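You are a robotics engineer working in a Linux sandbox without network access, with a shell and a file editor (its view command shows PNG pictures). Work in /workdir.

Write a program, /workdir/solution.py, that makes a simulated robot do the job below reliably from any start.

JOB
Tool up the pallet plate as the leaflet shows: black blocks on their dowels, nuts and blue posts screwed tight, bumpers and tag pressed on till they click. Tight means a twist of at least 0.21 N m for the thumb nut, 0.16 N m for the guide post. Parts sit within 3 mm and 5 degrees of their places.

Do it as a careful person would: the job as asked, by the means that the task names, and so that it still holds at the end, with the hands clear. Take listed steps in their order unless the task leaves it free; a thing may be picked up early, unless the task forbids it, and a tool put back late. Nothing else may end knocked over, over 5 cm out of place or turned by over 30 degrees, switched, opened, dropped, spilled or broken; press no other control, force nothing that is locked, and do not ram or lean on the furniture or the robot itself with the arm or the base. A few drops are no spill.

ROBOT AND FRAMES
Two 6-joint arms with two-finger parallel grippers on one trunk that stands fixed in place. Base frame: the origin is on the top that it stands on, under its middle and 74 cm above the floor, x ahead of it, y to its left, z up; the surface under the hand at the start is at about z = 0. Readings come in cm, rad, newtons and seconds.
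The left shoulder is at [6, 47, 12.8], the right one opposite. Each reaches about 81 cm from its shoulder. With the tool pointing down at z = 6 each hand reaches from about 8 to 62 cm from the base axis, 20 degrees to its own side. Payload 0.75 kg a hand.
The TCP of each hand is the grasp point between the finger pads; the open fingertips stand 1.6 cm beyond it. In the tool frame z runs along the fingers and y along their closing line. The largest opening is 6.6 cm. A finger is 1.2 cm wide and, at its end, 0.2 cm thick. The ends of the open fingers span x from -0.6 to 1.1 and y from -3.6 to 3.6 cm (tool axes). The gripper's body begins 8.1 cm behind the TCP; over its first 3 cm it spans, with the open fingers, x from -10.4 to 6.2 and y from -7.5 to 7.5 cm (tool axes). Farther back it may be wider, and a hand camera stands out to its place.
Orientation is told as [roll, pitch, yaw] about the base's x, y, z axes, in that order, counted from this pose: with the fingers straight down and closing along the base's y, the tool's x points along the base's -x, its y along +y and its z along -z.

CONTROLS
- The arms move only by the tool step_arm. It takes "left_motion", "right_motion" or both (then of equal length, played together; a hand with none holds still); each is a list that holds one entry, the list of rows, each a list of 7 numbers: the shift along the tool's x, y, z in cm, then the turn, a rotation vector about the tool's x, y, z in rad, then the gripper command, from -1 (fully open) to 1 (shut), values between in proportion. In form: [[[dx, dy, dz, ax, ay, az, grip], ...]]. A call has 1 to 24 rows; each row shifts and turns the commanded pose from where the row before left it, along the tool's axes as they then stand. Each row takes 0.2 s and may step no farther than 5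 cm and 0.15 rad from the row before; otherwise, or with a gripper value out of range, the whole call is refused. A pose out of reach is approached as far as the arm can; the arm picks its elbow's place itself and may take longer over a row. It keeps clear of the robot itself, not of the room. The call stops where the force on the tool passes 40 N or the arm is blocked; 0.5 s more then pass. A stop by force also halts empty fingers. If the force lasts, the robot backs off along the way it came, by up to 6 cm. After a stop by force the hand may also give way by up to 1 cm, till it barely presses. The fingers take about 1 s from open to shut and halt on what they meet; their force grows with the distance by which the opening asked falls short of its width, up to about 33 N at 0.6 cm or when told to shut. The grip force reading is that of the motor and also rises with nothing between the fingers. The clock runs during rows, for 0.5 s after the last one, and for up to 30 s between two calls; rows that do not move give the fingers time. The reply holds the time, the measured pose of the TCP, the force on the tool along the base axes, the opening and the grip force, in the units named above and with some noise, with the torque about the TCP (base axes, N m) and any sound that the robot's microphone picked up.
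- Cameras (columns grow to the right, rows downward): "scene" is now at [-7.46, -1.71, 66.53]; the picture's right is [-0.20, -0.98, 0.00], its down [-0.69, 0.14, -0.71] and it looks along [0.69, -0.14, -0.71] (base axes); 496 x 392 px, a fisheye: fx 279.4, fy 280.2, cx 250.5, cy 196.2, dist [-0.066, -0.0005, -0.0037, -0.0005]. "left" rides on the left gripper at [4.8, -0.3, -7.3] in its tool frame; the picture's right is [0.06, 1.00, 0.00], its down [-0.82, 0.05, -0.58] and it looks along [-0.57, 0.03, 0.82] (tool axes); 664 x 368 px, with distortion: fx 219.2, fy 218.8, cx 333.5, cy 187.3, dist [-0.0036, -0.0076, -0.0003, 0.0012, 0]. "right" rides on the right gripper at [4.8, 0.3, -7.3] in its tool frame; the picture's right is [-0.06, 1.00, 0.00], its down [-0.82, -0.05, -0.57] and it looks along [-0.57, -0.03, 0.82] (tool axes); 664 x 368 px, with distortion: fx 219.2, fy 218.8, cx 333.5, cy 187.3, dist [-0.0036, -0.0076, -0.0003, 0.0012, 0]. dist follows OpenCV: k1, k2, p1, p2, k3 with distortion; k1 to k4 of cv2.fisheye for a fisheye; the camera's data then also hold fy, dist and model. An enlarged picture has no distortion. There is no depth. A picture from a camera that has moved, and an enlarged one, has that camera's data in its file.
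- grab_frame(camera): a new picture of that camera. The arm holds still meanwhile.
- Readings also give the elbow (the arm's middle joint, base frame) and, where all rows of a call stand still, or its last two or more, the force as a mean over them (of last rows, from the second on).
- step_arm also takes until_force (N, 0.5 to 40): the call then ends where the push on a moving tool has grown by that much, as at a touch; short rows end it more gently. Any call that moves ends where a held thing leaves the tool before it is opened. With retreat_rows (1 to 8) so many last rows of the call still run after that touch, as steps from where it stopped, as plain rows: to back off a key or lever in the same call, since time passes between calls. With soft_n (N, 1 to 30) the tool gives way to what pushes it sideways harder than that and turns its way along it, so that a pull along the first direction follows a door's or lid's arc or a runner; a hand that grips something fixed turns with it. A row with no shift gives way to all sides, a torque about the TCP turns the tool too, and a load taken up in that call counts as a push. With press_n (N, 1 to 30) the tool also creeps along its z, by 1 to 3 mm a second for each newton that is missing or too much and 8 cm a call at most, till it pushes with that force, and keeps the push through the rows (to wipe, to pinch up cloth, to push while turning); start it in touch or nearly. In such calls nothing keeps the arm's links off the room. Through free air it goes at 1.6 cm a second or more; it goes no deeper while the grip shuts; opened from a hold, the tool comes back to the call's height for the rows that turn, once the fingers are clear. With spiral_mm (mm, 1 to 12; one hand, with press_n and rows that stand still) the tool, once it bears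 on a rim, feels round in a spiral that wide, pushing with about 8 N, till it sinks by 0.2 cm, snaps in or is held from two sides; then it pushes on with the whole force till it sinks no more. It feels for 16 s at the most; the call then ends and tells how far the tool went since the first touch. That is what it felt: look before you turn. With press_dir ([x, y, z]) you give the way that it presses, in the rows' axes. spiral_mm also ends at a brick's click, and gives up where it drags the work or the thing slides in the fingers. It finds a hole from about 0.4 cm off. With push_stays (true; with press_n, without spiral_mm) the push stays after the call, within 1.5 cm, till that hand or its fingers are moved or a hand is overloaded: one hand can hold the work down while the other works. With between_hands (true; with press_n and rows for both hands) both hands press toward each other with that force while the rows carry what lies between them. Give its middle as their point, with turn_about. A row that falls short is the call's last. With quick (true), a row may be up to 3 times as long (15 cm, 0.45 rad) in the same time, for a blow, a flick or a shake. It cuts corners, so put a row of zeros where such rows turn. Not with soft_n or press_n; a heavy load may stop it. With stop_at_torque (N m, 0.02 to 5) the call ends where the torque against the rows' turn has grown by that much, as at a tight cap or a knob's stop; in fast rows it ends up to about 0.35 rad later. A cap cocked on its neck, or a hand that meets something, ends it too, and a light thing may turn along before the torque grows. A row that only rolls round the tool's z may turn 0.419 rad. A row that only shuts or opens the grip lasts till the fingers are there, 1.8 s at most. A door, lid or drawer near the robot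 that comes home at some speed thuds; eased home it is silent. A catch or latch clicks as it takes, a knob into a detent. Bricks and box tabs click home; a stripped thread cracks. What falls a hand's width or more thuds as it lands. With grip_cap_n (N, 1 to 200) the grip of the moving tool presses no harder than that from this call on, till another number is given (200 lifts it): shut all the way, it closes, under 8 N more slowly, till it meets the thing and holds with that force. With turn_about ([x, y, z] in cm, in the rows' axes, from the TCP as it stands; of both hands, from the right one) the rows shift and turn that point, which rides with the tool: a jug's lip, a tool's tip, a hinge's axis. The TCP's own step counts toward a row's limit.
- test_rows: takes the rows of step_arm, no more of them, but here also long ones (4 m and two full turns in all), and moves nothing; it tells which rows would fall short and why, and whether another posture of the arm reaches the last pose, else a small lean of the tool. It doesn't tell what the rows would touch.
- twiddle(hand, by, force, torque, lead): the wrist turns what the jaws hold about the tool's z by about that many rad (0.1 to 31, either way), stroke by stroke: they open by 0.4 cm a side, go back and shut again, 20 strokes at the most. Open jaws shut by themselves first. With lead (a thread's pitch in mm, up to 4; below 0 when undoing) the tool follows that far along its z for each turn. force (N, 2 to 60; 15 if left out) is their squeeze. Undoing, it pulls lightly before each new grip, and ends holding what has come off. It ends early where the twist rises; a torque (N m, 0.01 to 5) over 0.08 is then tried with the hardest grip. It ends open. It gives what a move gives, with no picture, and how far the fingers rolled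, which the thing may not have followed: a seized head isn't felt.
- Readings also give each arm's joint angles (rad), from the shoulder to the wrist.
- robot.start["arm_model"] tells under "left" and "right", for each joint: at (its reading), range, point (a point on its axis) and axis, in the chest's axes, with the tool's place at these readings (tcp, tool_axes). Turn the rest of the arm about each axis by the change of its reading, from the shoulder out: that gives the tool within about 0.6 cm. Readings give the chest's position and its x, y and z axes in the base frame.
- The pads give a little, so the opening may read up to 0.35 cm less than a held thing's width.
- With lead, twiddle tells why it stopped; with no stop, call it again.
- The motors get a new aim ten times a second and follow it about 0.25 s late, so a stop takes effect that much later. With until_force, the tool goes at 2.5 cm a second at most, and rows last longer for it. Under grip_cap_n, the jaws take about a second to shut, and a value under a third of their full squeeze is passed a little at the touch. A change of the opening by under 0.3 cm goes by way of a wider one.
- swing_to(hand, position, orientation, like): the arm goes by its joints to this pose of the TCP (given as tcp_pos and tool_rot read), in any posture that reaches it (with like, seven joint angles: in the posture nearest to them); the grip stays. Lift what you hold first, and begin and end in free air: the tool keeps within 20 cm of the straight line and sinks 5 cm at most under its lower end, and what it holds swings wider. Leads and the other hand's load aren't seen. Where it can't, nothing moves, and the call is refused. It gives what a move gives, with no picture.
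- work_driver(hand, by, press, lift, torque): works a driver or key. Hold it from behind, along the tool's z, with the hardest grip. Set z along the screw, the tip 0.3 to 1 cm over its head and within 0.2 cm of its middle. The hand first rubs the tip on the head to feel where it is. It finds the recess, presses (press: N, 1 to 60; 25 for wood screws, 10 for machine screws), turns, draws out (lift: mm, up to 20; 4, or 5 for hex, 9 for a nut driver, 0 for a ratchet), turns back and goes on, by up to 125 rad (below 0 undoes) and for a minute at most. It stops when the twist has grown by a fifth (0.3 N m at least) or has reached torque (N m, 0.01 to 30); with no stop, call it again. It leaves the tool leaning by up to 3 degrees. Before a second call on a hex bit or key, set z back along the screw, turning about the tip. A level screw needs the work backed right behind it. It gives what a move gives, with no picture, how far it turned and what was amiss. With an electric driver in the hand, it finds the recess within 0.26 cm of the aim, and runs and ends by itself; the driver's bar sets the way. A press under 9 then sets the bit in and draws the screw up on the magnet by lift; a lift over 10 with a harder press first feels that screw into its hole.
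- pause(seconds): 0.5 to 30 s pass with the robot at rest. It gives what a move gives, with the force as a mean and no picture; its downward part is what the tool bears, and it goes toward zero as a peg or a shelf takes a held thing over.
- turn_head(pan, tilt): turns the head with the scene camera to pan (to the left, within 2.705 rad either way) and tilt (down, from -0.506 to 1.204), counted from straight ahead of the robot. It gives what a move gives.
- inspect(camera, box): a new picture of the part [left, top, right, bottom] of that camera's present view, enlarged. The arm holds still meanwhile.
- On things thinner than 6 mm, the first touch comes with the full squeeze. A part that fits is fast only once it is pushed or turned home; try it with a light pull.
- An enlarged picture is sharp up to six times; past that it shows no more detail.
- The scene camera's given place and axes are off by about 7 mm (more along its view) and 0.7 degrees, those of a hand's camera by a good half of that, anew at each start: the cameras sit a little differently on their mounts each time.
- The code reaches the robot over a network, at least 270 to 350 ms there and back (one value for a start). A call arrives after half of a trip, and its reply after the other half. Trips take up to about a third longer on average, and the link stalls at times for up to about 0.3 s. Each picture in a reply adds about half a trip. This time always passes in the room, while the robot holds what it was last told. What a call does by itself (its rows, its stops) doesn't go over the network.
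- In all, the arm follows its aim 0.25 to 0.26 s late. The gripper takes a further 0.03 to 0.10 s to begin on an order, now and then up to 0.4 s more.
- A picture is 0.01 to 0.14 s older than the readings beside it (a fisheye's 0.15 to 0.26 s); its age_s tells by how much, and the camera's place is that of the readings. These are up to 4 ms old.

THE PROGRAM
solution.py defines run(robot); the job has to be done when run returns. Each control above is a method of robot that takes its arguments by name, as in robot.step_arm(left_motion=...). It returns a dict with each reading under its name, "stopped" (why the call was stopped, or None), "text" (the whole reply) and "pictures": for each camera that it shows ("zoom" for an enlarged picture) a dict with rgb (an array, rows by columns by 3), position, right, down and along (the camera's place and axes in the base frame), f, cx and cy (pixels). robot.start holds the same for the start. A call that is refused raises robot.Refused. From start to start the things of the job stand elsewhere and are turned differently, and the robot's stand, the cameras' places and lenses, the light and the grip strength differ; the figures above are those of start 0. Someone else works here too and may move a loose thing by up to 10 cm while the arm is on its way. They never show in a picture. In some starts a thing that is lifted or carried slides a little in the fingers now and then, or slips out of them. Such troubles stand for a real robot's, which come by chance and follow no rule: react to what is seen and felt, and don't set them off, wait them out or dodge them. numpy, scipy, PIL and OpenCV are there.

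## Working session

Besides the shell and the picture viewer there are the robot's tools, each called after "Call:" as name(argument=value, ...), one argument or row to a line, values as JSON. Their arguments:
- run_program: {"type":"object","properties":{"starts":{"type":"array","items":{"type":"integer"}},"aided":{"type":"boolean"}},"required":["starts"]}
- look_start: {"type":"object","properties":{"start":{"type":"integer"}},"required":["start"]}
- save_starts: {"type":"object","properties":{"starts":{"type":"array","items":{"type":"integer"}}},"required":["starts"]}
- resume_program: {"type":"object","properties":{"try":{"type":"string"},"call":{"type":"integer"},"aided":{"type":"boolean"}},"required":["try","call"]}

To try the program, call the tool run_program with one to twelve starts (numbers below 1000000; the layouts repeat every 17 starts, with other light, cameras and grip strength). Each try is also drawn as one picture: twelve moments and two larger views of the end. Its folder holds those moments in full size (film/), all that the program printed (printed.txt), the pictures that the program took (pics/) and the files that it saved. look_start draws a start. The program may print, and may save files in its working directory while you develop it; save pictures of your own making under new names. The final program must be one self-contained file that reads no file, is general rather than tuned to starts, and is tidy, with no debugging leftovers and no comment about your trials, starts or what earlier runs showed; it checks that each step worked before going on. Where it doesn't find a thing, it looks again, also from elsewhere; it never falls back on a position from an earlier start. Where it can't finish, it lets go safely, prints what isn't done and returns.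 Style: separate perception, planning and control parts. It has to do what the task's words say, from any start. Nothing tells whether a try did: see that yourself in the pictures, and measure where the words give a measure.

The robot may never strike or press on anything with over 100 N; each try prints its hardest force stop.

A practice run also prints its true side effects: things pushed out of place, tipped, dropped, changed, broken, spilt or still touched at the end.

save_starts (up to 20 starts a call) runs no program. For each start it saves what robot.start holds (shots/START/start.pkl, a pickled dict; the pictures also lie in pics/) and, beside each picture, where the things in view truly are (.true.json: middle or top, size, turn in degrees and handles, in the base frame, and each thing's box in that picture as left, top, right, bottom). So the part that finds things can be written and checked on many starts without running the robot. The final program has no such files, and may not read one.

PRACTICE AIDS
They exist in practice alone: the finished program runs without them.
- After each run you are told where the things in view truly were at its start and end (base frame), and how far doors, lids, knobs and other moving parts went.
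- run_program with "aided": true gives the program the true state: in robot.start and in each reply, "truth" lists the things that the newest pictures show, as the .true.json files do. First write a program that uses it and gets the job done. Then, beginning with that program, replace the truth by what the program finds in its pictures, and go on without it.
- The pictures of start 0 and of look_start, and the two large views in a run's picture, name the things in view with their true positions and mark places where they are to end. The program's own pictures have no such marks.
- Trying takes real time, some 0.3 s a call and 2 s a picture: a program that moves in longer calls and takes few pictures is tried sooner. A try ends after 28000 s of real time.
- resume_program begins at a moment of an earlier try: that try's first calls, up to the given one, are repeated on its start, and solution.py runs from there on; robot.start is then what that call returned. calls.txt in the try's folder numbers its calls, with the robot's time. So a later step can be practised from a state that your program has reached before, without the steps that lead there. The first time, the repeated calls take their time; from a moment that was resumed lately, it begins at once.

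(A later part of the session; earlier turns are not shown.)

```bash
cd /workdir; cat dev/src/50_kin.py dev/src/52_calib.py dev/src/70_arm.py dev/src/75_calibrate.py
```

```text
# ======================================================================================
# Planning: the arm's kinematics
# ======================================================================================

class Chain:
    """The six joints of one arm, from the model that the robot tells."""

    JOINTS = [0, 1, 3, 4, 5, 6]
    STRAIGHTEST = 0.5

    def __init__(self, model, chest):
        self.at = np.array(model["at"])[self.JOINTS]
        self.range = np.array(model["range"])[self.JOINTS]
        self.points = apply(chest, model["point"])[self.JOINTS]
        self.axes = unit(np.array(model["axis"])[self.JOINTS] @ chest[:3, :3].T)
        tool = pose_of(model["tcp"], Rotation.from_matrix(np.transpose(model["tool_axes"])).as_rotvec())
        self.tool = chest @ tool
        self.shoulder = self.points[1]
        self.handedness = np.where([1, 0, 0, 1, 0, 1], np.sign(self.axes[0, 2]), 1)

    def frames(self, joints):
        """The tool's pose, and each joint's point and axis."""
        motion = np.eye(4)
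        points, axes = np.empty((6, 3)), np.empty((6, 3))
        for k, angle in enumerate(joints - self.at):
            points[k], axes[k] = apply(motion, self.points[k]), motion[:3, :3] @ self.axes[k]
            turn = pose_of(turn=self.axes[k] * angle)
            turn[:3, 3] = self.points[k] - turn[:3, :3] @ self.points[k]
            motion = motion @ turn
        return motion @ self.tool, points, axes

    def forward(self, joints):
        return self.frames(joints)[0]

    def jacobian(self, joints):
        tool, points, axes = self.frames(joints)
        return np.c_[cross(axes, tool[:3, 3] - points), axes].T

    def solve(self, pose, joints):
        """The joint angles near `joints` that reach the pose, or None."""
        weights = np.array([1, 1, 1, 20, 20, 20])
        for _ in range(25):
            tool, points, axes = self.frames(joints)
            error = np.append(pose[:3, 3] - tool[:3, 3], twist_of(pose @ inverse(tool))[3:]) * weights
            if np.abs(error).max() < 2e-3:
                return joints
            rates = np.hstack([cross(axes, tool[:3, 3] - points), axes]) * weights
            step = np.linalg.solve(rates @ rates.T + 0.05 * np.eye(6), rates @ error)
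            joints = joints + step / max(1, np.abs(step).max() / 0.5)
        return None

    def leverage(self, joints):
        """Gravity's pull on shoulder and elbow, 1 at a middling reach."""
        points = self.frames(joints)[1]
        elbow, wrist = (np.linalg.norm(points[k, :2] - points[1, :2]) for k in (2, 4))
        return np.array([(wrist + 0.6 * elbow) / 54, (wrist - elbow) / 30])


class Calibration:
    """Where an arm's tool and camera truly are, given its joint readings.

    The unknowns are six joint offsets, the camera's seat on its mount, the shift of the arm's foot
    against the frame that the plate anchors, and the flex of shoulder and elbow under gravity."""

    SPREAD = np.r_[0.015, 0.008, 0.008, 0.045, 0.025, 0.045, [0.35] * 3, [0.006] * 3,
                   1.5, 1.5, 0.15, 0.002, 0.002, 0.012, 0.012, 0.012]

    def __init__(self, chain, mount):
        self.chain = chain
        self.told_mount = mount
        self.values = np.zeros(len(self.SPREAD))
        self.sightings = []
        self.seat = None

    @property
    def mount(self):
        return self.told_mount @ from_twist(self.values[6:12])

    @property
    def foot(self):
        return from_twist(self.values[12:18])

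    def offsets(self, joints):
        return self.values[:6] + np.r_[0, self.values[18:] * (self.chain.leverage(joints) - 1), 0, 0, 0]

    def tool(self, joints):
        return self.foot @ self.chain.forward(joints + self.offsets(joints))

    def joints(self, tool, near):
        """The readings at which the tool truly has this pose, or None."""
        true = self.chain.solve(inverse(self.foot) @ tool, near + self.values[:6])
        return None if true is None else true - self.offsets(true)

    def add_sighting(self, joints, camera, information):
        """The camera was seen to have this pose at these readings."""
        floor = np.diag([0.03] * 3 + [0.0015] * 3) ** 2
        covariance = 0.5 * np.linalg.inv(information + 1e-2 * np.eye(6)) + floor
        self.sightings.append((joints, camera, np.linalg.inv(np.linalg.cholesky(covariance))))

    def misfits(self, values):
        """Takes on these values; returns how far they and the sightings are off, in standard deviations."""
        self.values = values
        rows = [weight @ twist_of(inverse(self.tool(joints) @ self.mount) @ camera)
                for joints, camera, weight in self.sightings]
        seat = [] if self.seat is None else (self.mount[:3, 3] - self.seat) / 0.05
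        return np.concatenate([*rows, seat, values / self.SPREAD])


def refit(*calibrations):
    """Fits the unknowns of one arm, or of both, whose feet are then shifted alike."""
    def misfits(values):
        shares = values.reshape(len(calibrations), -1)
        unlike = (shares[0] - shares[-1])[12:18] / np.repeat([0.15, 0.003], 3)
        return np.concatenate([*map(Calibration.misfits, calibrations, shares), unlike])

    values = np.concatenate([calibration.values for calibration in calibrations])
    scale = np.tile(Calibration.SPREAD, len(calibrations))
    misfits(least_squares(misfits, values, x_scale=scale, loss="soft_l1", f_scale=2, ftol=1e-4).x)


# ======================================================================================
# Control: one arm
# ======================================================================================

def read_tool(reply, hand):
    turn = Rotation.from_euler("xyz", reply[hand + "_tool_rot"]).as_rotvec()
    return pose_of(reply[hand + "_tcp_pos"], turn) @ TOOL_DOWN


def zoom_box(pixels, size, least):
    """The part of a picture that holds these pixels and is at least so wide."""
    low, high = pixels.min(axis=0), pixels.max(axis=0)
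    half = np.minimum(np.maximum((high - low) / 2, least / 2 * size / size[0]), size / 2)
    middle = np.clip((low + high) / 2, half, size - half)
    return [int(round(value)) for value in (*(middle - half), *(middle + half))]


class Arm:
    """Moves a tool to true poses. A joint sags and sticks short of its aim, so each aim is set
    beyond the goal by the joint's friction band and against its sag. What error is left is
    trimmed out from the readings. The `add_` methods gather rows, and `run` plays them."""

    BAND = np.array([4.5, 10.0, 8.0, 1.5, 1.5, 5.0]) * 1e-3
    SAG = np.array([0.017, 0.009])

    def __init__(self, robot, hand):
        self.robot, self.hand = robot, hand
        start = robot.start
        chest = pose_of(start["chest position"])
        chest[:3, :3] = Rotation.from_matrix(np.transpose(start["chest axes"])).as_matrix()
        self.chain = Chain(start["arm_model"][hand], chest)
        self.side = np.sign(self.chain.shoulder[1])
        self.lens = View(start["pictures"][hand])
        self.calibration = Calibration(self.chain, inverse(read_tool(start, hand)) @ self.lens.read)
        self.grip = -1.0
        self.rows = []
        self.clicked = False
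        self.reply = self.joints = None
        self.aim = self.goal = self.heading = self.trim = None
        self.note(start)
        self.lose_aim()

    @property
    def tool(self):
        return self.calibration.tool(self.joints)

    @property
    def wanted(self):
        return self.calibration.tool(self.goal)

    @property
    def opening(self):
        return self.reply[self.hand + "_width"]

    @property
    def push(self):
        """The force with which the tool bears down, with the joints' friction."""
        return self.reply[self.hand + "_contact_force"][2]

    @property
    def twist(self):
        """The torque with which the wrist turns clockwise, seen from above, with its own friction."""
        return self.reply[self.hand + "_ft_torque"][2]

    @property
    def roll(self):
        """The wrist's turn about the tool's z from the middle of its range."""
        return self.goal[5] * self.chain.handedness[5]

    def note(self, reply):
        self.reply = reply
        for sound in re.findall(r"snap|click|pop", " ".join(re.findall(r"heard:.*", reply["text"]))):
            self.clicked = sound != "pop"
        told = np.array(reply[self.hand + "_joint angles"])[Chain.JOINTS]
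        solved = self.chain.solve(read_tool(reply, self.hand), told)
        self.joints = told if solved is None else solved
        return reply

    def command(self, goal):
        sag = np.r_[0, self.SAG * self.chain.leverage(goal), 0, 0, 0]
        return self.chain.forward(goal - sag + self.BAND * self.heading + self.trim)

    def lose_aim(self):
        """A call that is stopped leaves an aim that holds the tool about where it is."""
        self.goal, self.heading, self.trim = self.joints, np.zeros(6), np.zeros(6)
        self.aim = self.command(self.joints)

    def swing(self, goal):
        """Goes through free air by the joints, which also tells the aim anew."""
        self.heading, self.trim = np.clip((goal - self.joints) / 0.01, -1, 1), np.zeros(6)
        aim = self.command(goal)
        turn = Rotation.from_matrix((aim @ TOOL_DOWN)[:3, :3]).as_euler("xyz")
        try:
            self.note(self.robot.swing_to(hand=self.hand, position=aim[:3, 3].tolist(), orientation=turn.tolist(),
                                          like=np.insert(goal, 2, 0).tolist()))
        except self.robot.Refused:
            self.add_aim(aim)
            self.run()
        self.aim, self.goal = aim, goal
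        self.expect_free_air()

    def expect_free_air(self):
        if self.reply["stopped"]:
            self.lose_aim()
            raise Setback("the arm was " + self.reply["stopped"])

    def joints_for(self, pose):
        joints = self.calibration.joints(pose, self.goal)
        if joints is None:
            raise Setback("a pose is out of reach")
        return joints

    def add_step(self, step):
        self.rows.append([*map(float, step), self.grip])
        self.aim = self.aim @ from_twist(step)

    def add_aim(self, aim):
        start = self.aim
        step = twist_of(inverse(start) @ aim)
        pieces = int(max(np.linalg.norm(step[:3]) / 4.9, np.linalg.norm(step[3:]) / 0.148)) + 1
        for k in range(1, pieces + 1):
            self.add_step(twist_of(inverse(self.aim) @ start @ from_twist(step * k / pieces)))

    def add_path(self, path, lead_on=True):
        """One row for each of these true poses. With `lead_on` the aims make up for the friction."""
        goals = [self.goal]
        for pose in path:
            goals.append(self.calibration.joints(pose, goals[-1]))
            if goals[-1] is None:
                raise Setback("a pose is out of reach")
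        for goal in goals[1:]:
            self.heading = np.clip(self.heading + (goal - self.goal) / 1.5e-3, -1, 1) * lead_on
            self.goal = goal
            self.add_aim(self.command(goal))

    def add_ease(self):
        """Takes the push off whatever the tool bears on."""
        self.goal, self.heading, self.trim = self.joints, np.zeros(6), np.zeros(6)
        self.add_aim(self.command(self.goal))

    def add_rest(self, rows):
        for _ in range(rows):
            self.add_step(np.zeros(6))

    def add_roll(self, angle, pace=0.41):
        rows = int(abs(angle) / pace) + 1
        for _ in range(rows):
            self.add_step(np.r_[0, 0, 0, 0, 0, angle / rows])
        self.goal = self.goal + np.r_[0, 0, 0, 0, 0, angle] * self.chain.handedness

    def add_opening(self, opening):
        self.grip = grip_for(opening)
        self.add_rest(1)

    def run(self, **options):
        """Plays the gathered rows, in as many calls as it takes, till one is stopped."""
        rows, self.rows = self.rows, []
        for first in range(0, len(rows), 24):
            reply = self.note(self.robot.step_arm(**{self.hand + "_motion": [rows[first:first + 24]]}, **options))
            if reply["stopped"] or "press_n" in options:
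                self.lose_aim()
                break
        return self.reply

    def follow(self, path, **options):
        self.add_path(path)
        return self.run(**options)

    def go(self, *poses, pace=1.5):
        """Moves through free air, straight from pose to pose."""
        self.follow(paced([self.wanted, *poses], pace))
        self.expect_free_air()

    def set_opening(self, opening):
        self.add_opening(opening)
        return self.run()

    def wrist_turn(self, point, shift):
        """The turn of the wrist's joints, which hardly stick, that shifts a point of the tool sideways."""
        rates = self.chain.jacobian(self.joints)
        sweep = (rates[:3] + cross(rates[3:].T, self.tool[:3, :3] @ point).T)[:2, 3:5]
        return np.r_[0, 0, 0, np.linalg.solve(sweep.T @ sweep + 4 * np.eye(2), sweep.T @ shift), 0]

    def poise(self, goal):
        """Comes to a pose from above, so that every joint is ready to go on down."""
        self.swing(self.joints_for(raised(goal, 1.3)))
        self.go(goal, pace=0.8)

    def sink(self, goal, point, steered, pace=0.25):
        """Goes straight down to a pose in steps, till it is there or is held up. While a point of
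        the tool is more than `steered` above its goal, the wrist keeps it on its line. Returns the
        track of that point, counted from its goal."""
        target = apply(goal, point)
        track, asked = [apply(self.tool, point) - target], [0.0]
        while track[-1][2] > 0.06:
            if track[-1][2] > steered:
                self.trim -= self.wrist_turn(point, np.clip(track[-1][:2], -0.3, 0.3))
            step = np.clip(track[-1][2], 0.15, pace if track[-1][2] > steered else 1.4 * pace)
            self.follow([raised(self.wanted, -step)])
            self.expect_free_air()
            track.append(apply(self.tool, point) - target)
            asked.append(asked[-1] + step)
            lags = np.array(asked) + np.array(track)[:, 2]
            lag = lags[-1] - lags[-4:].min()
            if (lag > 0.3 and self.push > 4) or (lag > 0.15 and self.push > 9) or lags[-1] - lags.min() > 1.2:
                break
        print('      sink', *[(t * 10).round(1) for t in track[-5:]], 'F', self.push, 't', self.reply['t'])  # dbg
        return np.array(track)

    def press(self, force):
        """Pushes straight down with so many newtons, then eases off."""
        self.add_rest(3)
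        return self.run(press_n=force, press_dir=(-self.aim[2, :3]).tolist())

    def look(self, box=None, points=None, least=100):
        """An enlarged picture of this part of the hand camera's view, or of these points."""
        if box is None:
            self.lens.pose = self.tool @ self.calibration.mount
            box = zoom_box(self.lens.project(points), self.lens.size, least)
        view = View(self.robot.inspect(camera=self.hand, box=box)["pictures"]["zoom"])
        joints = self.chain.solve(view.read @ inverse(self.calibration.told_mount), self.joints)
        self.joints = self.joints if joints is None else joints
        view.pose = self.tool @ self.calibration.mount
        for piece in Fingers(self.opening).pieces():
            outline = np.clip(view.project(apply(self.tool, piece)), -4000, 4000)
            cv2.fillConvexPoly(view.blind, cv2.convexHull(np.round(outline).astype(np.int32)), 1)
        view.blind = cv2.dilate(view.blind, np.ones((5, 5), np.uint8))
        return view


class Head:
    PIVOT, REACH, HEIGHT, LOWEST = np.array([-18.5, 0]), 9.5, 65, 1.2

    def __init__(self, robot):
        self.robot = robot
        self.lens = View(robot.start["pictures"]["scene"])

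    def look(self, place, span):
        """An enlarged picture that takes in so many cm about a place."""
        x, y = np.array(place[:2]) - self.PIVOT
        ahead, below = np.hypot(x, y) - self.REACH, self.HEIGHT - place[2]
        down = np.arctan2(below, ahead)
        self.robot.turn_head(pan=float(np.arctan2(y, x)), tilt=float(min(down, self.LOWEST)))
        middle = self.lens.centre + (0, self.lens.focal * max(down - self.LOWEST, 0))
        half = self.lens.focal * np.arctan2(span / 2, np.hypot(ahead, below)) / 1.19
        box = np.clip([middle - half, middle + half], 0, self.lens.size).round().astype(int)
        return View(self.robot.inspect(camera="scene", box=box.ravel().tolist())["pictures"]["zoom"])


def calibrate(arm, plate):
    """Learns where the tool and its camera truly are, from the fingers and the plate as the camera sees them."""
    calibration = arm.calibration
    stations = [(-3, 9, 17, 0), (-2, 13, 17, -1.57), (-2, 5, 11, 0.87), (-1, 4, 10, -0.87), (-9, 17, 17, -0.7),
                (-5, 6, 16, -0.3), (-4, 12, 15, -1.1), (-3, 7, 12, 0.4), (-6, 10, 14, -0.5), (-2, 9, 13, 0.2)]
    for x, y, z, yaw in stations:
        arm.swing(arm.joints_for(plate @ tool_at(x, arm.side * y, z - PLATE_TOP, arm.side * yaw)))
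        if calibration.seat is None:
            view = arm.look([215, 85, 455, 215])
            view.pose, view.blind = calibration.mount, np.zeros_like(view.blind)
            seat, score = find_fingers(view, arm.opening)
            if score > 0.6:
                calibration.seat = seat
                refit(calibration)
            print("fingers", seat, round(score, 2))  # dbg
        view, known = arm.look([60, 0, 604, 300]), len(calibration.sightings)
        spread = np.r_[[1.1] * 3, [0.05] * 3] * max(0.4 ** known, 0.2)
        fit = find_plate(view, plate, spread, view.pose, 25 if known else 60)
        print("station", fit and (round(fit.score, 2), fit.count))  # dbg
        if fit and fit.score > 0.35:
            calibration.add_sighting(arm.joints, plate @ inverse(fit.pose) @ view.pose, fit.information)
            refit(calibration)
        if len(calibration.sightings) >= 5 and calibration.seat is not None:
            return
    raise Setback(f"the {arm.hand} hand's camera does not make out the plate")
```

```bash
cd /workdir; cat dev/src/80_hand.py dev/src/90_job.py
```

```text
# ======================================================================================
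# Control: a hand that fetches parts and fits them
# ======================================================================================

def around(part, margin):
    """Points that span a part and so many cm of its surroundings."""
    hull = apply(part.pose, part.shape.hull)
    return np.vstack([hull + (x, y, 0) for x in (-margin, margin) for y in (-margin, margin)])


class Hand:
    """An arm at work in the world. `grasp` is the pose of the held part in the tool's frame."""

    WIDE = [60, 0, 604, 300]
    SURE = 0.35
    ROLL_END = 2.85

    def __init__(self, arm, world):
        self.arm, self.world = arm, world
        self.part = self.grasp = self.width = None
        self.home = tool_at(32, arm.side * 49, 28, 0)

    def planner(self, part=None):
        return Planner(self.arm.calibration, self.world, part or self.part)

    @property
    def held(self):
        """The pose of the part in the hand."""
        return self.arm.tool @ self.grasp

    def holding_at(self, pose):
        """The tool's pose that gives the held part this one."""
        return pose @ inverse(self.grasp)

    def offset(self, seat):
        """Where the held part's foot is, counted from its seat."""
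        return self.held[:3, 3] - seat[:3, 3]

    # Moving about

    def travel(self, goal, opening=None):
        arm, planner = self.arm, self.planner()
        posture = planner.posture(goal)
        if posture is None:
            raise Setback("a pose is out of reach")
        way = planner.way(arm.goal, posture, max(arm.opening, opening or 0), self.part and (self.part.shape, self.grasp))
        if opening is not None:
            arm.grip = grip_for(opening)
        arm.trim[:] = 0
        arm.go(*way, pace=3.0)

    def rise(self, height, pace=1.5):
        planner, start = self.planner(), self.arm.wanted
        poses = [planner.within_reach(raised(start, step)) for step in np.linspace(0, height, int(height) + 2)[1:]]
        self.arm.go(*(pose for pose in poses if pose is not None), pace=pace)

    def park(self):
        if np.linalg.norm(self.arm.tool[:3, 3] - self.home[:3, 3]) > 5:
            self.travel(self.home, OPEN)

    # Fetching

    def look_round(self, place, yaw, height):
        """Notes the parts that the hand's camera sees about a place."""
        self.travel(self.planner().lookout(place, yaw, height), OPEN)
        view = self.arm.look(self.WIDE)
        keep('round', view)  # dbg
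        refresh(view, self.world)
        return view

    def measure(self, part, radius):
        """Finds a part close to where it is believed to be, or strikes it off."""
        view = self.arm.look(points=around(part, radius))
        fit = find_standing(view, part, self.world.others(part), radius)
        show('measure ' + part.kind, view, fit, part.shape, part.pose)  # dbg
        if fit.score < self.SURE:
            self.world.lose(part)
            raise Setback("it is not where it was seen")
        part.pose = upright(*fit.pose[:3, 3], yaw_of(fit.pose))

    def locate(self, part, grip):
        """Looks at a part and its neighbours from above."""
        self.look_round(part.place, yaw_of(part.pose @ grip @ TOOL_DOWN), max(14, part.shape.height + 5))
        self.measure(part, 3.0)

    def take(self, part, grip):
        arm, planned = self.arm, part.pose
        hover = raised(planned @ grip, max(part.shape.height - grip[2, 3] + 4.5, 3.5))
        hover = self.planner().within_reach(hover)
        if hover is None:
            raise Setback("it is out of reach")
        self.travel(hover, opening_for(part.shape, grip))
        self.measure(part, 1.5)
        change = twist_of(inverse(planned) @ part.pose)
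        if np.linalg.norm(change[:2]) > 1.2 or abs(change[5]) > 0.2:
            raise Setback("it has moved")
        tool = part.pose @ grip
        arm.go(raised(tool, part.shape.height - grip[2, 3] + 2.5), raised(tool, 2.05), pace=1.0)
        arm.poise(raised(tool, 0.75))
        if arm.sink(tool, np.array([0, 0, 0.8]), 0)[-1, 2] > 0.3:
            part.failed_grips.append(tool)
            raise Setback("the fingers do not get down to it")
        arm.set_opening(0)
        self.part, self.grasp, self.width = part, inverse(arm.tool) @ part.pose, breadth(part.shape, grip)
        self.grasp[1, 3] = 0
        if abs(arm.opening - self.width + 0.1) > 0.4:
            part.failed_grips.append(tool)
            self.release()
            raise Setback("the fingers have not closed on it")
        self.rise(2.5, pace=1.0)
        self.check_hold()

    def check_hold(self):
        """Measures how the part sits in the fingers."""
        arm, part = self.arm, self.part
        if arm.opening < self.width - 0.5:
            raise Setback("it has left the fingers")
        view = arm.look(points=apply(self.held, part.shape.hull), least=170)
        fit = find_held(view, part.shape, self.held, arm.tool)
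        show('held ' + part.kind, view, fit, part.shape, self.held)  # dbg
        if fit.score > 0.25:
            self.grasp = inverse(arm.tool) @ fit.pose
        part.pose = self.held
        print('     grasp', self.grasp[:3, 3], np.degrees(self.grasp[:2, 2]).round(1), arm.opening)  # dbg

    def release(self):
        arm, part = self.arm, self.part
        part.pose, self.part = self.held, None
        arm.add_opening(min(self.width + 1.2, OPEN))
        arm.run()
        self.rise(max(part.shape.height - self.grasp[2, 3] + 4.5, 3.5))

    def put_down(self, pose):
        """Stands the held part on the bench or the plate."""
        arm, part = self.arm, self.part
        self.travel(self.holding_at(raised(pose, 2.3)))
        self.check_hold()
        arm.poise(self.holding_at(raised(pose, 0.9)))
        arm.sink(self.holding_at(raised(pose, -0.7)), self.grasp[:3, 3], 1.0)
        arm.add_ease()
        self.release()
        part.pose = upright(*part.place[:2], pose[2, 3], yaw_of(part.pose))

    # Mounting

    def mount(self, seat):
        part = self.part
        mounting = self.planner().mounting(inverse(self.grasp), seat)
        if mounting is None:
            raise Setback("it cannot be brought to its seat as it is held")
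        seen = self.insert(mounting[1])
        if part.handling.fastening == "screw":
            self.screw(seen)
        if part.handling.fastening == "click":
            self.arm.press(20)
        else:
            self.arm.add_ease()
        self.release()
        if part.handling.fastening == "click" and not self.arm.clicked:
            self.press_on(part, seen)
        self.check_seated(part, seen)
        part.pose, part.mounted = mounting[1], True

    def sight(self, seat, number):
        """Looks at the seat from beside it, with the part out of the way. Returns it as seen from there."""
        arm, part, world, planner = self.arm, self.part, self.world, self.planner()
        over = self.holding_at(raised(seat, part.handling.entry + 2.2))
        aside = self.width / 2 + 2.0
        steps = [(-aside, 0)] * (not part.handling.period) + [(-2.0, aside), (-2.0, -aside)]
        stands = [shifted(over, np.r_[over[:2, :2] @ step, 0]) for step in steps]
        stands = [raised(stand, planner.free_height(stand, arm.opening, (part.shape, self.grasp))) for stand in stands]
        stands = sorted((stand for stand in stands if planner.posture(stand) is not None),
                        key=lambda stand: round(stand[2, 3] - over[2, 3])) or [over]
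        self.travel(stands[number % len(stands)])
        self.check_hold()
        targets, pose = world.targets(part.shape, seat)
        others = [(part.shape, self.held)]
        close = arm.look(points=apply(pose, targets.hull), least=150)
        wide = arm.look([90, 0, 574, 270])
        fit = find_assembly([wide, close], world, seat[:3, 3], others)
        show('plate', wide, fit, world.assembly(), world.plate, seat, others)  # dbg
        seat, pose = (fit.pose @ inverse(world.plate) @ it for it in (seat, pose))
        fit = fit_shape([close], targets, pose, np.r_[0.15, 0.15, 0.02, 1e-4, 1e-4, 0.003], seat,
                        others + world.others(part), close.focal / 70)
        show('target', close, fit, targets, pose, seat, others + world.others(part))  # dbg
        if fit.score > 0.4:
            seat = fit.pose @ inverse(pose) @ seat
        seat = upright(*seat[:3, 3], yaw_of(seat))
        self.travel(self.holding_at(raised(seat, part.handling.entry + 2.2)))
        return seat

    def insert(self, seat):
        """Taps for the peg or the hole till the part slides down. Returns the seat as it was seen."""
        arm, handling = self.arm, self.part.handling
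        search, turn = Search(), 0.0
        turns_to_try = itertools.cycle([0.018, -0.018, 0, 0.035, -0.035, 0])
        for tap in range(20):
            if tap % 5 == 0:
                seen = self.sight(seat, tap // 5)
            aim = shifted(seen, (*search.best(), 0)) @ upright(0, 0, 0, turn)
            arm.clicked = False
            arm.poise(self.holding_at(raised(aim, handling.entry + 0.9)))
            track = arm.sink(self.holding_at(raised(aim, -0.3)), self.grasp[:3, 3], handling.entry + 0.3)
            self.check_hold()
            if handling.rest + 0.2 < self.offset(seen)[2] < handling.entry - 0.25:
                arm.press(10)
                self.check_hold()
            height = self.offset(seen)[2]
            print('   tap', tap, 'aim', (search.best() * 10).round(1), turn, 'at', (self.offset(seen) * 10).round(1))  # dbg
            if height < handling.rest + 0.2:
                return seen
            on_top = height > handling.entry - 0.25
            if on_top:
                search.missed(search.best() + track[np.argmax(track[:, 2] < track[-1, 2] + 0.1), :2])
            if handling.period and (tap % 3 == 2 or not on_top):
                turn = next(turns_to_try)
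            arm.add_ease()
            arm.go(raised(arm.wanted, handling.entry + 1.2 - height), pace=0.8)
        raise Setback("it does not go onto its seat")

    def press_on(self, part, seat):
        """Presses a part that sits on its peg with the shut fingers till it clicks."""
        arm, tips = self.arm, np.array([0.38, 0, 1.6])
        top = tool_at(*apply(seat, (0, 0, part.shape.height)), yaw_of(arm.wanted @ TOOL_DOWN)) @ pose_of(-tips)
        arm.set_opening(0)
        for force in (22, 30):
            arm.poise(raised(top, 1.2))
            arm.sink(raised(top, -0.3), tips, 0.9)
            arm.press(force)
            arm.go(raised(top, 3.5))
            if arm.clicked:
                break
        arm.set_opening(OPEN)

    def regrip(self, seat):
        """Takes a new, upright grip on a screwed part, with the wrist turned all the way back."""
        arm, handling = self.arm, self.part.handling
        foot = upright(*seat[:2, 3], self.held[2, 3])
        hold = min(handling.holds, key=lambda hold: abs(hold - self.grasp[2, 3]))
        arm.add_opening(self.width + 0.8)
        arm.trim[:5] -= 0.5 * (arm.joints - arm.goal)[:5]
        arm.add_path([foot @ grip_of(handling, hold, yaw_of(arm.wanted @ TOOL_DOWN))], lead_on=False)
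        arm.add_roll(-self.ROLL_END - arm.roll)
        arm.add_opening(0)
        arm.run()
        self.grasp = inverse(arm.tool) @ foot
        if arm.opening < self.width - 0.5:
            raise Setback("it has left the fingers")

    def screw(self, seat):
        """Runs a part down its thread stroke by stroke, and tightens it."""
        arm, axis = self.arm, pose_of(self.held[:3, 3])
        angles = np.arange(0.13, self.ROLL_END - arm.roll, 0.13)
        arm.add_path([axis @ upright(0, 0, 0, -angle) @ inverse(axis) @ arm.wanted for angle in angles], lead_on=False)
        arm.run(stop_at_torque=0.2)
        idle = [arm.twist]
        print('   first stroke', (self.offset(seat) * 10).round(1), arm.twist, arm.reply[arm.hand + '_contact_force'])  # dbg
        for _ in range(14):
            self.regrip(seat)
            arm.add_roll(self.ROLL_END - arm.roll, 0.41 if self.offset(seat)[2] > 0.2 else 0.2)
            arm.run(stop_at_torque=0.15)
            print('   stroke', round(arm.roll, 2), (self.offset(seat) * 10).round(1), self.grasp[:3, 3], arm.twist, arm.reply[arm.hand + '_contact_force'], arm.reply['t'])  # dbg
            if not arm.reply["stopped"] and arm.twist < np.median(idle) + 0.12:
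                idle.append(arm.twist)
            elif self.tighten(seat, np.median(idle)):
                self.check_hold()
                return
        raise Setback("it does not get tight")

    def tighten(self, seat, idle):
        """Turns on slowly till the twist is well over the one asked, or the fingers slip.
        `idle` is the reading while the part turns freely."""
        arm, tight = self.arm, self.part.handling.tight
        most = 0
        for _ in range(3):
            self.regrip(seat)
            twists = [0]
            while arm.roll < self.ROLL_END - 0.15 and most < 1.4 * tight:
                arm.add_roll(0.12, 0.045)
                arm.add_rest(2)
                arm.run()
                arm.expect_free_air()
                twists.append(arm.twist - idle)
                most = max(most, twists[-1])
                if max(twists) > 0.1 and len(twists) - np.argmax(twists) > 4:
                    break
            print('   tighten', np.round(twists, 2), 'idle', idle, (self.offset(seat) * 10).round(1), arm.opening)  # dbg
            if most >= 1.4 * tight or max(twists) < 0.1:
                break
        return most > 1.05 * tight

    def check_seated(self, part, seat):
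        arm = self.arm
        for _ in range(2):
            view = arm.look(points=apply(seat, part.shape.hull), least=250)
            fit = fit_shape([view], part.shape, seat, np.r_[[0.3] * 3, [0.02] * 3],
                            others=self.world.others(part), reach=view.focal / 40)
            show('seated', view, fit, part.shape, seat)  # dbg
            if fit.score > self.SURE and np.linalg.norm(fit.pose[:3, 3] - seat[:3, 3]) < 0.3 and tilt_of(fit.pose) < 0.08:
                return
            self.travel(self.planner().lookout(seat[:3, 3], yaw_of(arm.wanted @ TOOL_DOWN) + 1, arm.wanted[2, 3] + 2))
        raise Setback("it is not seen in its place")


# ======================================================================================
# The job
# ======================================================================================

class Job:
    TRIES = 8
    TILES = [(42, 42), (42, 14), (42, -14), (42, -42), (14, -33), (14, 0), (14, 33)]

    def __init__(self, robot):
        self.robot = robot  # dbg
        self.world, self.head = World(), Head(robot)
        self.hands = [Hand(Arm(robot, name), self.world) for name in ("left", "right")]

    def use(self, hand):
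        """Gets the other hand out of the way."""
        for other in self.hands:
            if other is not hand:
                other.park()
        return hand

    def prepare(self):
        """Finds the plate, the leaflet and the parts, and calibrates both arms."""
        world = self.world
        for hand in self.hands:
            hand.arm.swing(hand.arm.joints_for(hand.home))
        world.furnish(self.locate_plate(), [hand.arm.chain.shoulder for hand in self.hands])
        self.locate_leaflet()
        for place in self.TILES:
            self.scan(place)
        for hand in self.hands:
            calibrate(hand.arm, world.plate)
            hand.arm.swing(hand.arm.joints_for(hand.home))
        refit(*(hand.arm.calibration for hand in self.hands))
        for hand in self.hands: print(hand.arm.calibration.values)  # dbg
        self.seek()

    def locate_plate(self):
        for x, y in ((28, 0), (30, 8), (30, -8), (22, 0), (36, 0)):
            view, guess = self.head.look((x, y, 0), 68), upright(x, y, PLATE_TOP)
            fit = find_plate(view, guess, np.array([4, 4, 1.5, 0.01, 0.01, 0.15]), guess, 75)
            print('plate', fit and (round(fit.score, 2), fit.count, twist_of(fit.pose)))  # dbg
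            if fit and fit.score > 0.4:
                return upright(*view.on_level(view.project(fit.pose[:3, 3]), PLATE_TOP), yaw_of(fit.pose))
        raise Setback("the plate is not to be seen")

    def locate_leaflet(self):
        plate = self.world.plate
        fits = (find_leaflet(self.head.look(apply(plate, (24, y, 8)), 76), plate) for y in (0, 10, -10))
        fit = next((fit for fit in fits if fit.score > 0.4), None)
        if fit is None:
            raise Setback("the leaflet is not to be seen")
        stand = fit.pose @ inverse(SHEET)
        self.world.fixtures += [Thing("leaflet", fit.pose), Thing("leaflet stand", upright(*stand[:2, 3], 0, yaw_of(stand)))]

    def scan(self, place):
        view = self.head.look((*place[:2], 0), 56)
        keep('tile', view)  # dbg
        self.world.note(find_parts(view, self.world))
        return view

    def seek(self):
        """Looks for the parts that are missing: with the head, then with the hands, beginning where
        one was lost and where the head cannot see."""
        world = self.world
        print('   seek', world.missing(), [(p.kind, p.place.round()) for p in world.parts if world.shortfall(p.kind) < 0])  # dbg
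        last_seen = [part.place for part in world.lost if part.kind in world.missing()][-1:]
        for place in last_seen + self.TILES * bool(last_seen):
            if world.missing():
                self.use(None)
                self.scan(place)
        spots = world.spots(3)
        spots = spots[~hidden(self.head.lens.eye, spots + (0, 0, 2.5), placed(world.fixtures), -0.1)]
        in_shadow = hidden(self.head.lens.eye, spots + (0, 0, 1), placed(world.parts), 1.5)
        distance = np.linalg.norm(spots - (last_seen or [world.fixture("post holder").place])[0], axis=1)
        spots = spots[np.argsort(distance - 30 * in_shadow)]
        while len(spots) and world.missing():
            spot, spots = spots[0], spots[1:]
            hand = min(self.hands, key=lambda hand: np.linalg.norm(hand.arm.chain.shoulder - spot))
            try:
                view = self.use(hand).look_round(spot, yaw_of(hand.planner().facing(pose_of(spot)) @ TOOL_DOWN), 18)
            except Setback:
                spots = spots[np.linalg.norm(spots - spot, axis=1) > 5]
                continue
            shown = view.sees(view.project(spots), 30) & ~hidden(view.eye, spots + (0, 0, 1), placed(world.parts), 1)
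            spots = spots[~shown | (np.linalg.norm(spots - spot, axis=1) > 14)]

    def fetch(self, kind, seat):
        """Returns a hand that holds a part of this kind and can bring it to the seat."""
        for _ in range(4):
            if self.world.shortfall(kind) > 0:
                self.seek()
            parts = self.world.loose(kind)
            if not parts:
                raise Setback("it is not to be found")
            plans = [(plan[0] - 0.01 * np.linalg.norm(part.place - seat[:3, 3]), hand, part, plan[1])
                     for hand in self.hands for part in parts
                     if (plan := hand.planner(part).direct_grip(part.pose, seat))]
            if not plans:
                self.relay(parts, seat)
                continue
            _, hand, part, grip = best_of(plans)
            self.use(hand).locate(part, grip)
            if plan := hand.planner(part).direct_grip(part.pose, seat):
                print('   plan', hand.arm.hand, round(plan[0], 2), plan[1][2, 3])  # dbg
                hand.take(part, plan[1])
                return hand
        raise Setback("no hand can bring it to its seat")

    def relay(self, parts, seat):
        """Sets one of the parts down where a hand can take it on to its seat."""
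        plan = best_of((plan[0], hand, part, plan[1]) for hand in self.hands for part in parts
                       if (plan := hand.planner(part).any_grip(part.pose)))
        if plan is None:
            raise Setback("no hand can take it")
        _, hand, part, grip = plan
        self.use(hand).locate(part, grip)
        if plan := hand.planner(part).any_grip(part.pose):
            print('   relay', hand.arm.hand, round(plan[0], 2), twist_of(plan[1] @ TOOL_DOWN).round(2))  # dbg
            hand.take(part, plan[1])
            self.set_aside(hand, seat)

    def set_aside(self, hand, seat):
        """Has a hand stand its part on a free spot from which it can be mounted."""
        planner, takers = hand.planner(), [taker.planner(hand.part) for taker in self.hands]
        takers = [taker for taker in takers if taker.posture(taker.facing(seat)) is not None]
        for spot in planner.free_spots((14, 0)):
            if all(one.posture(one.facing(raised(spot, 6))) is not None for one in [planner] + takers[:1]):
                seating = planner.seating(inverse(hand.grasp), spot, 0)
                if seating and any(taker.direct_grip(seating[1], seat) for taker in takers):
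                    return hand.put_down(seating[1])
        raise Setback("there is no free spot for it")

    def recover(self, seat):
        """Leaves both hands empty and clear of everything."""
        for hand in self.hands:
            arm, part = hand.arm, hand.part
            if part and (arm.opening < hand.width - 0.5 or "left the tool" in (arm.reply["stopped"] or "")):
                part.pose, hand.part = hand.held, None
                self.world.lose(part)
            elif part:
                hand.rise(2 + part.handling.entry)
                self.set_aside(hand, seat)

    def mount(self, kind, seat):
        for _ in range(self.TRIES):
            try:
                self.recover(seat)
                self.fetch(kind, seat).mount(seat)
                return True
            except Setback as setback:
                print(f"The {kind} is not mounted yet: {setback}.")
        return False

    def work(self):
        """Takes the leaflet's steps in their order. Returns those that are left undone."""
        self.prepare()
        for number, (kind, seat) in enumerate(STEPS):
            print('==', kind, (self.world.plate @ seat)[:3, 3], 't', self.robot.t)  # dbg
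            if not self.mount(kind, self.world.plate @ seat):
                return STEPS[number:]
        return []


def run(robot):
    job = Job(robot)
    undone = job.work()
    job.use(None)
    print("Not done: " + ", ".join(kind for kind, _ in undone) if undone else "The plate is tooled up.")
```

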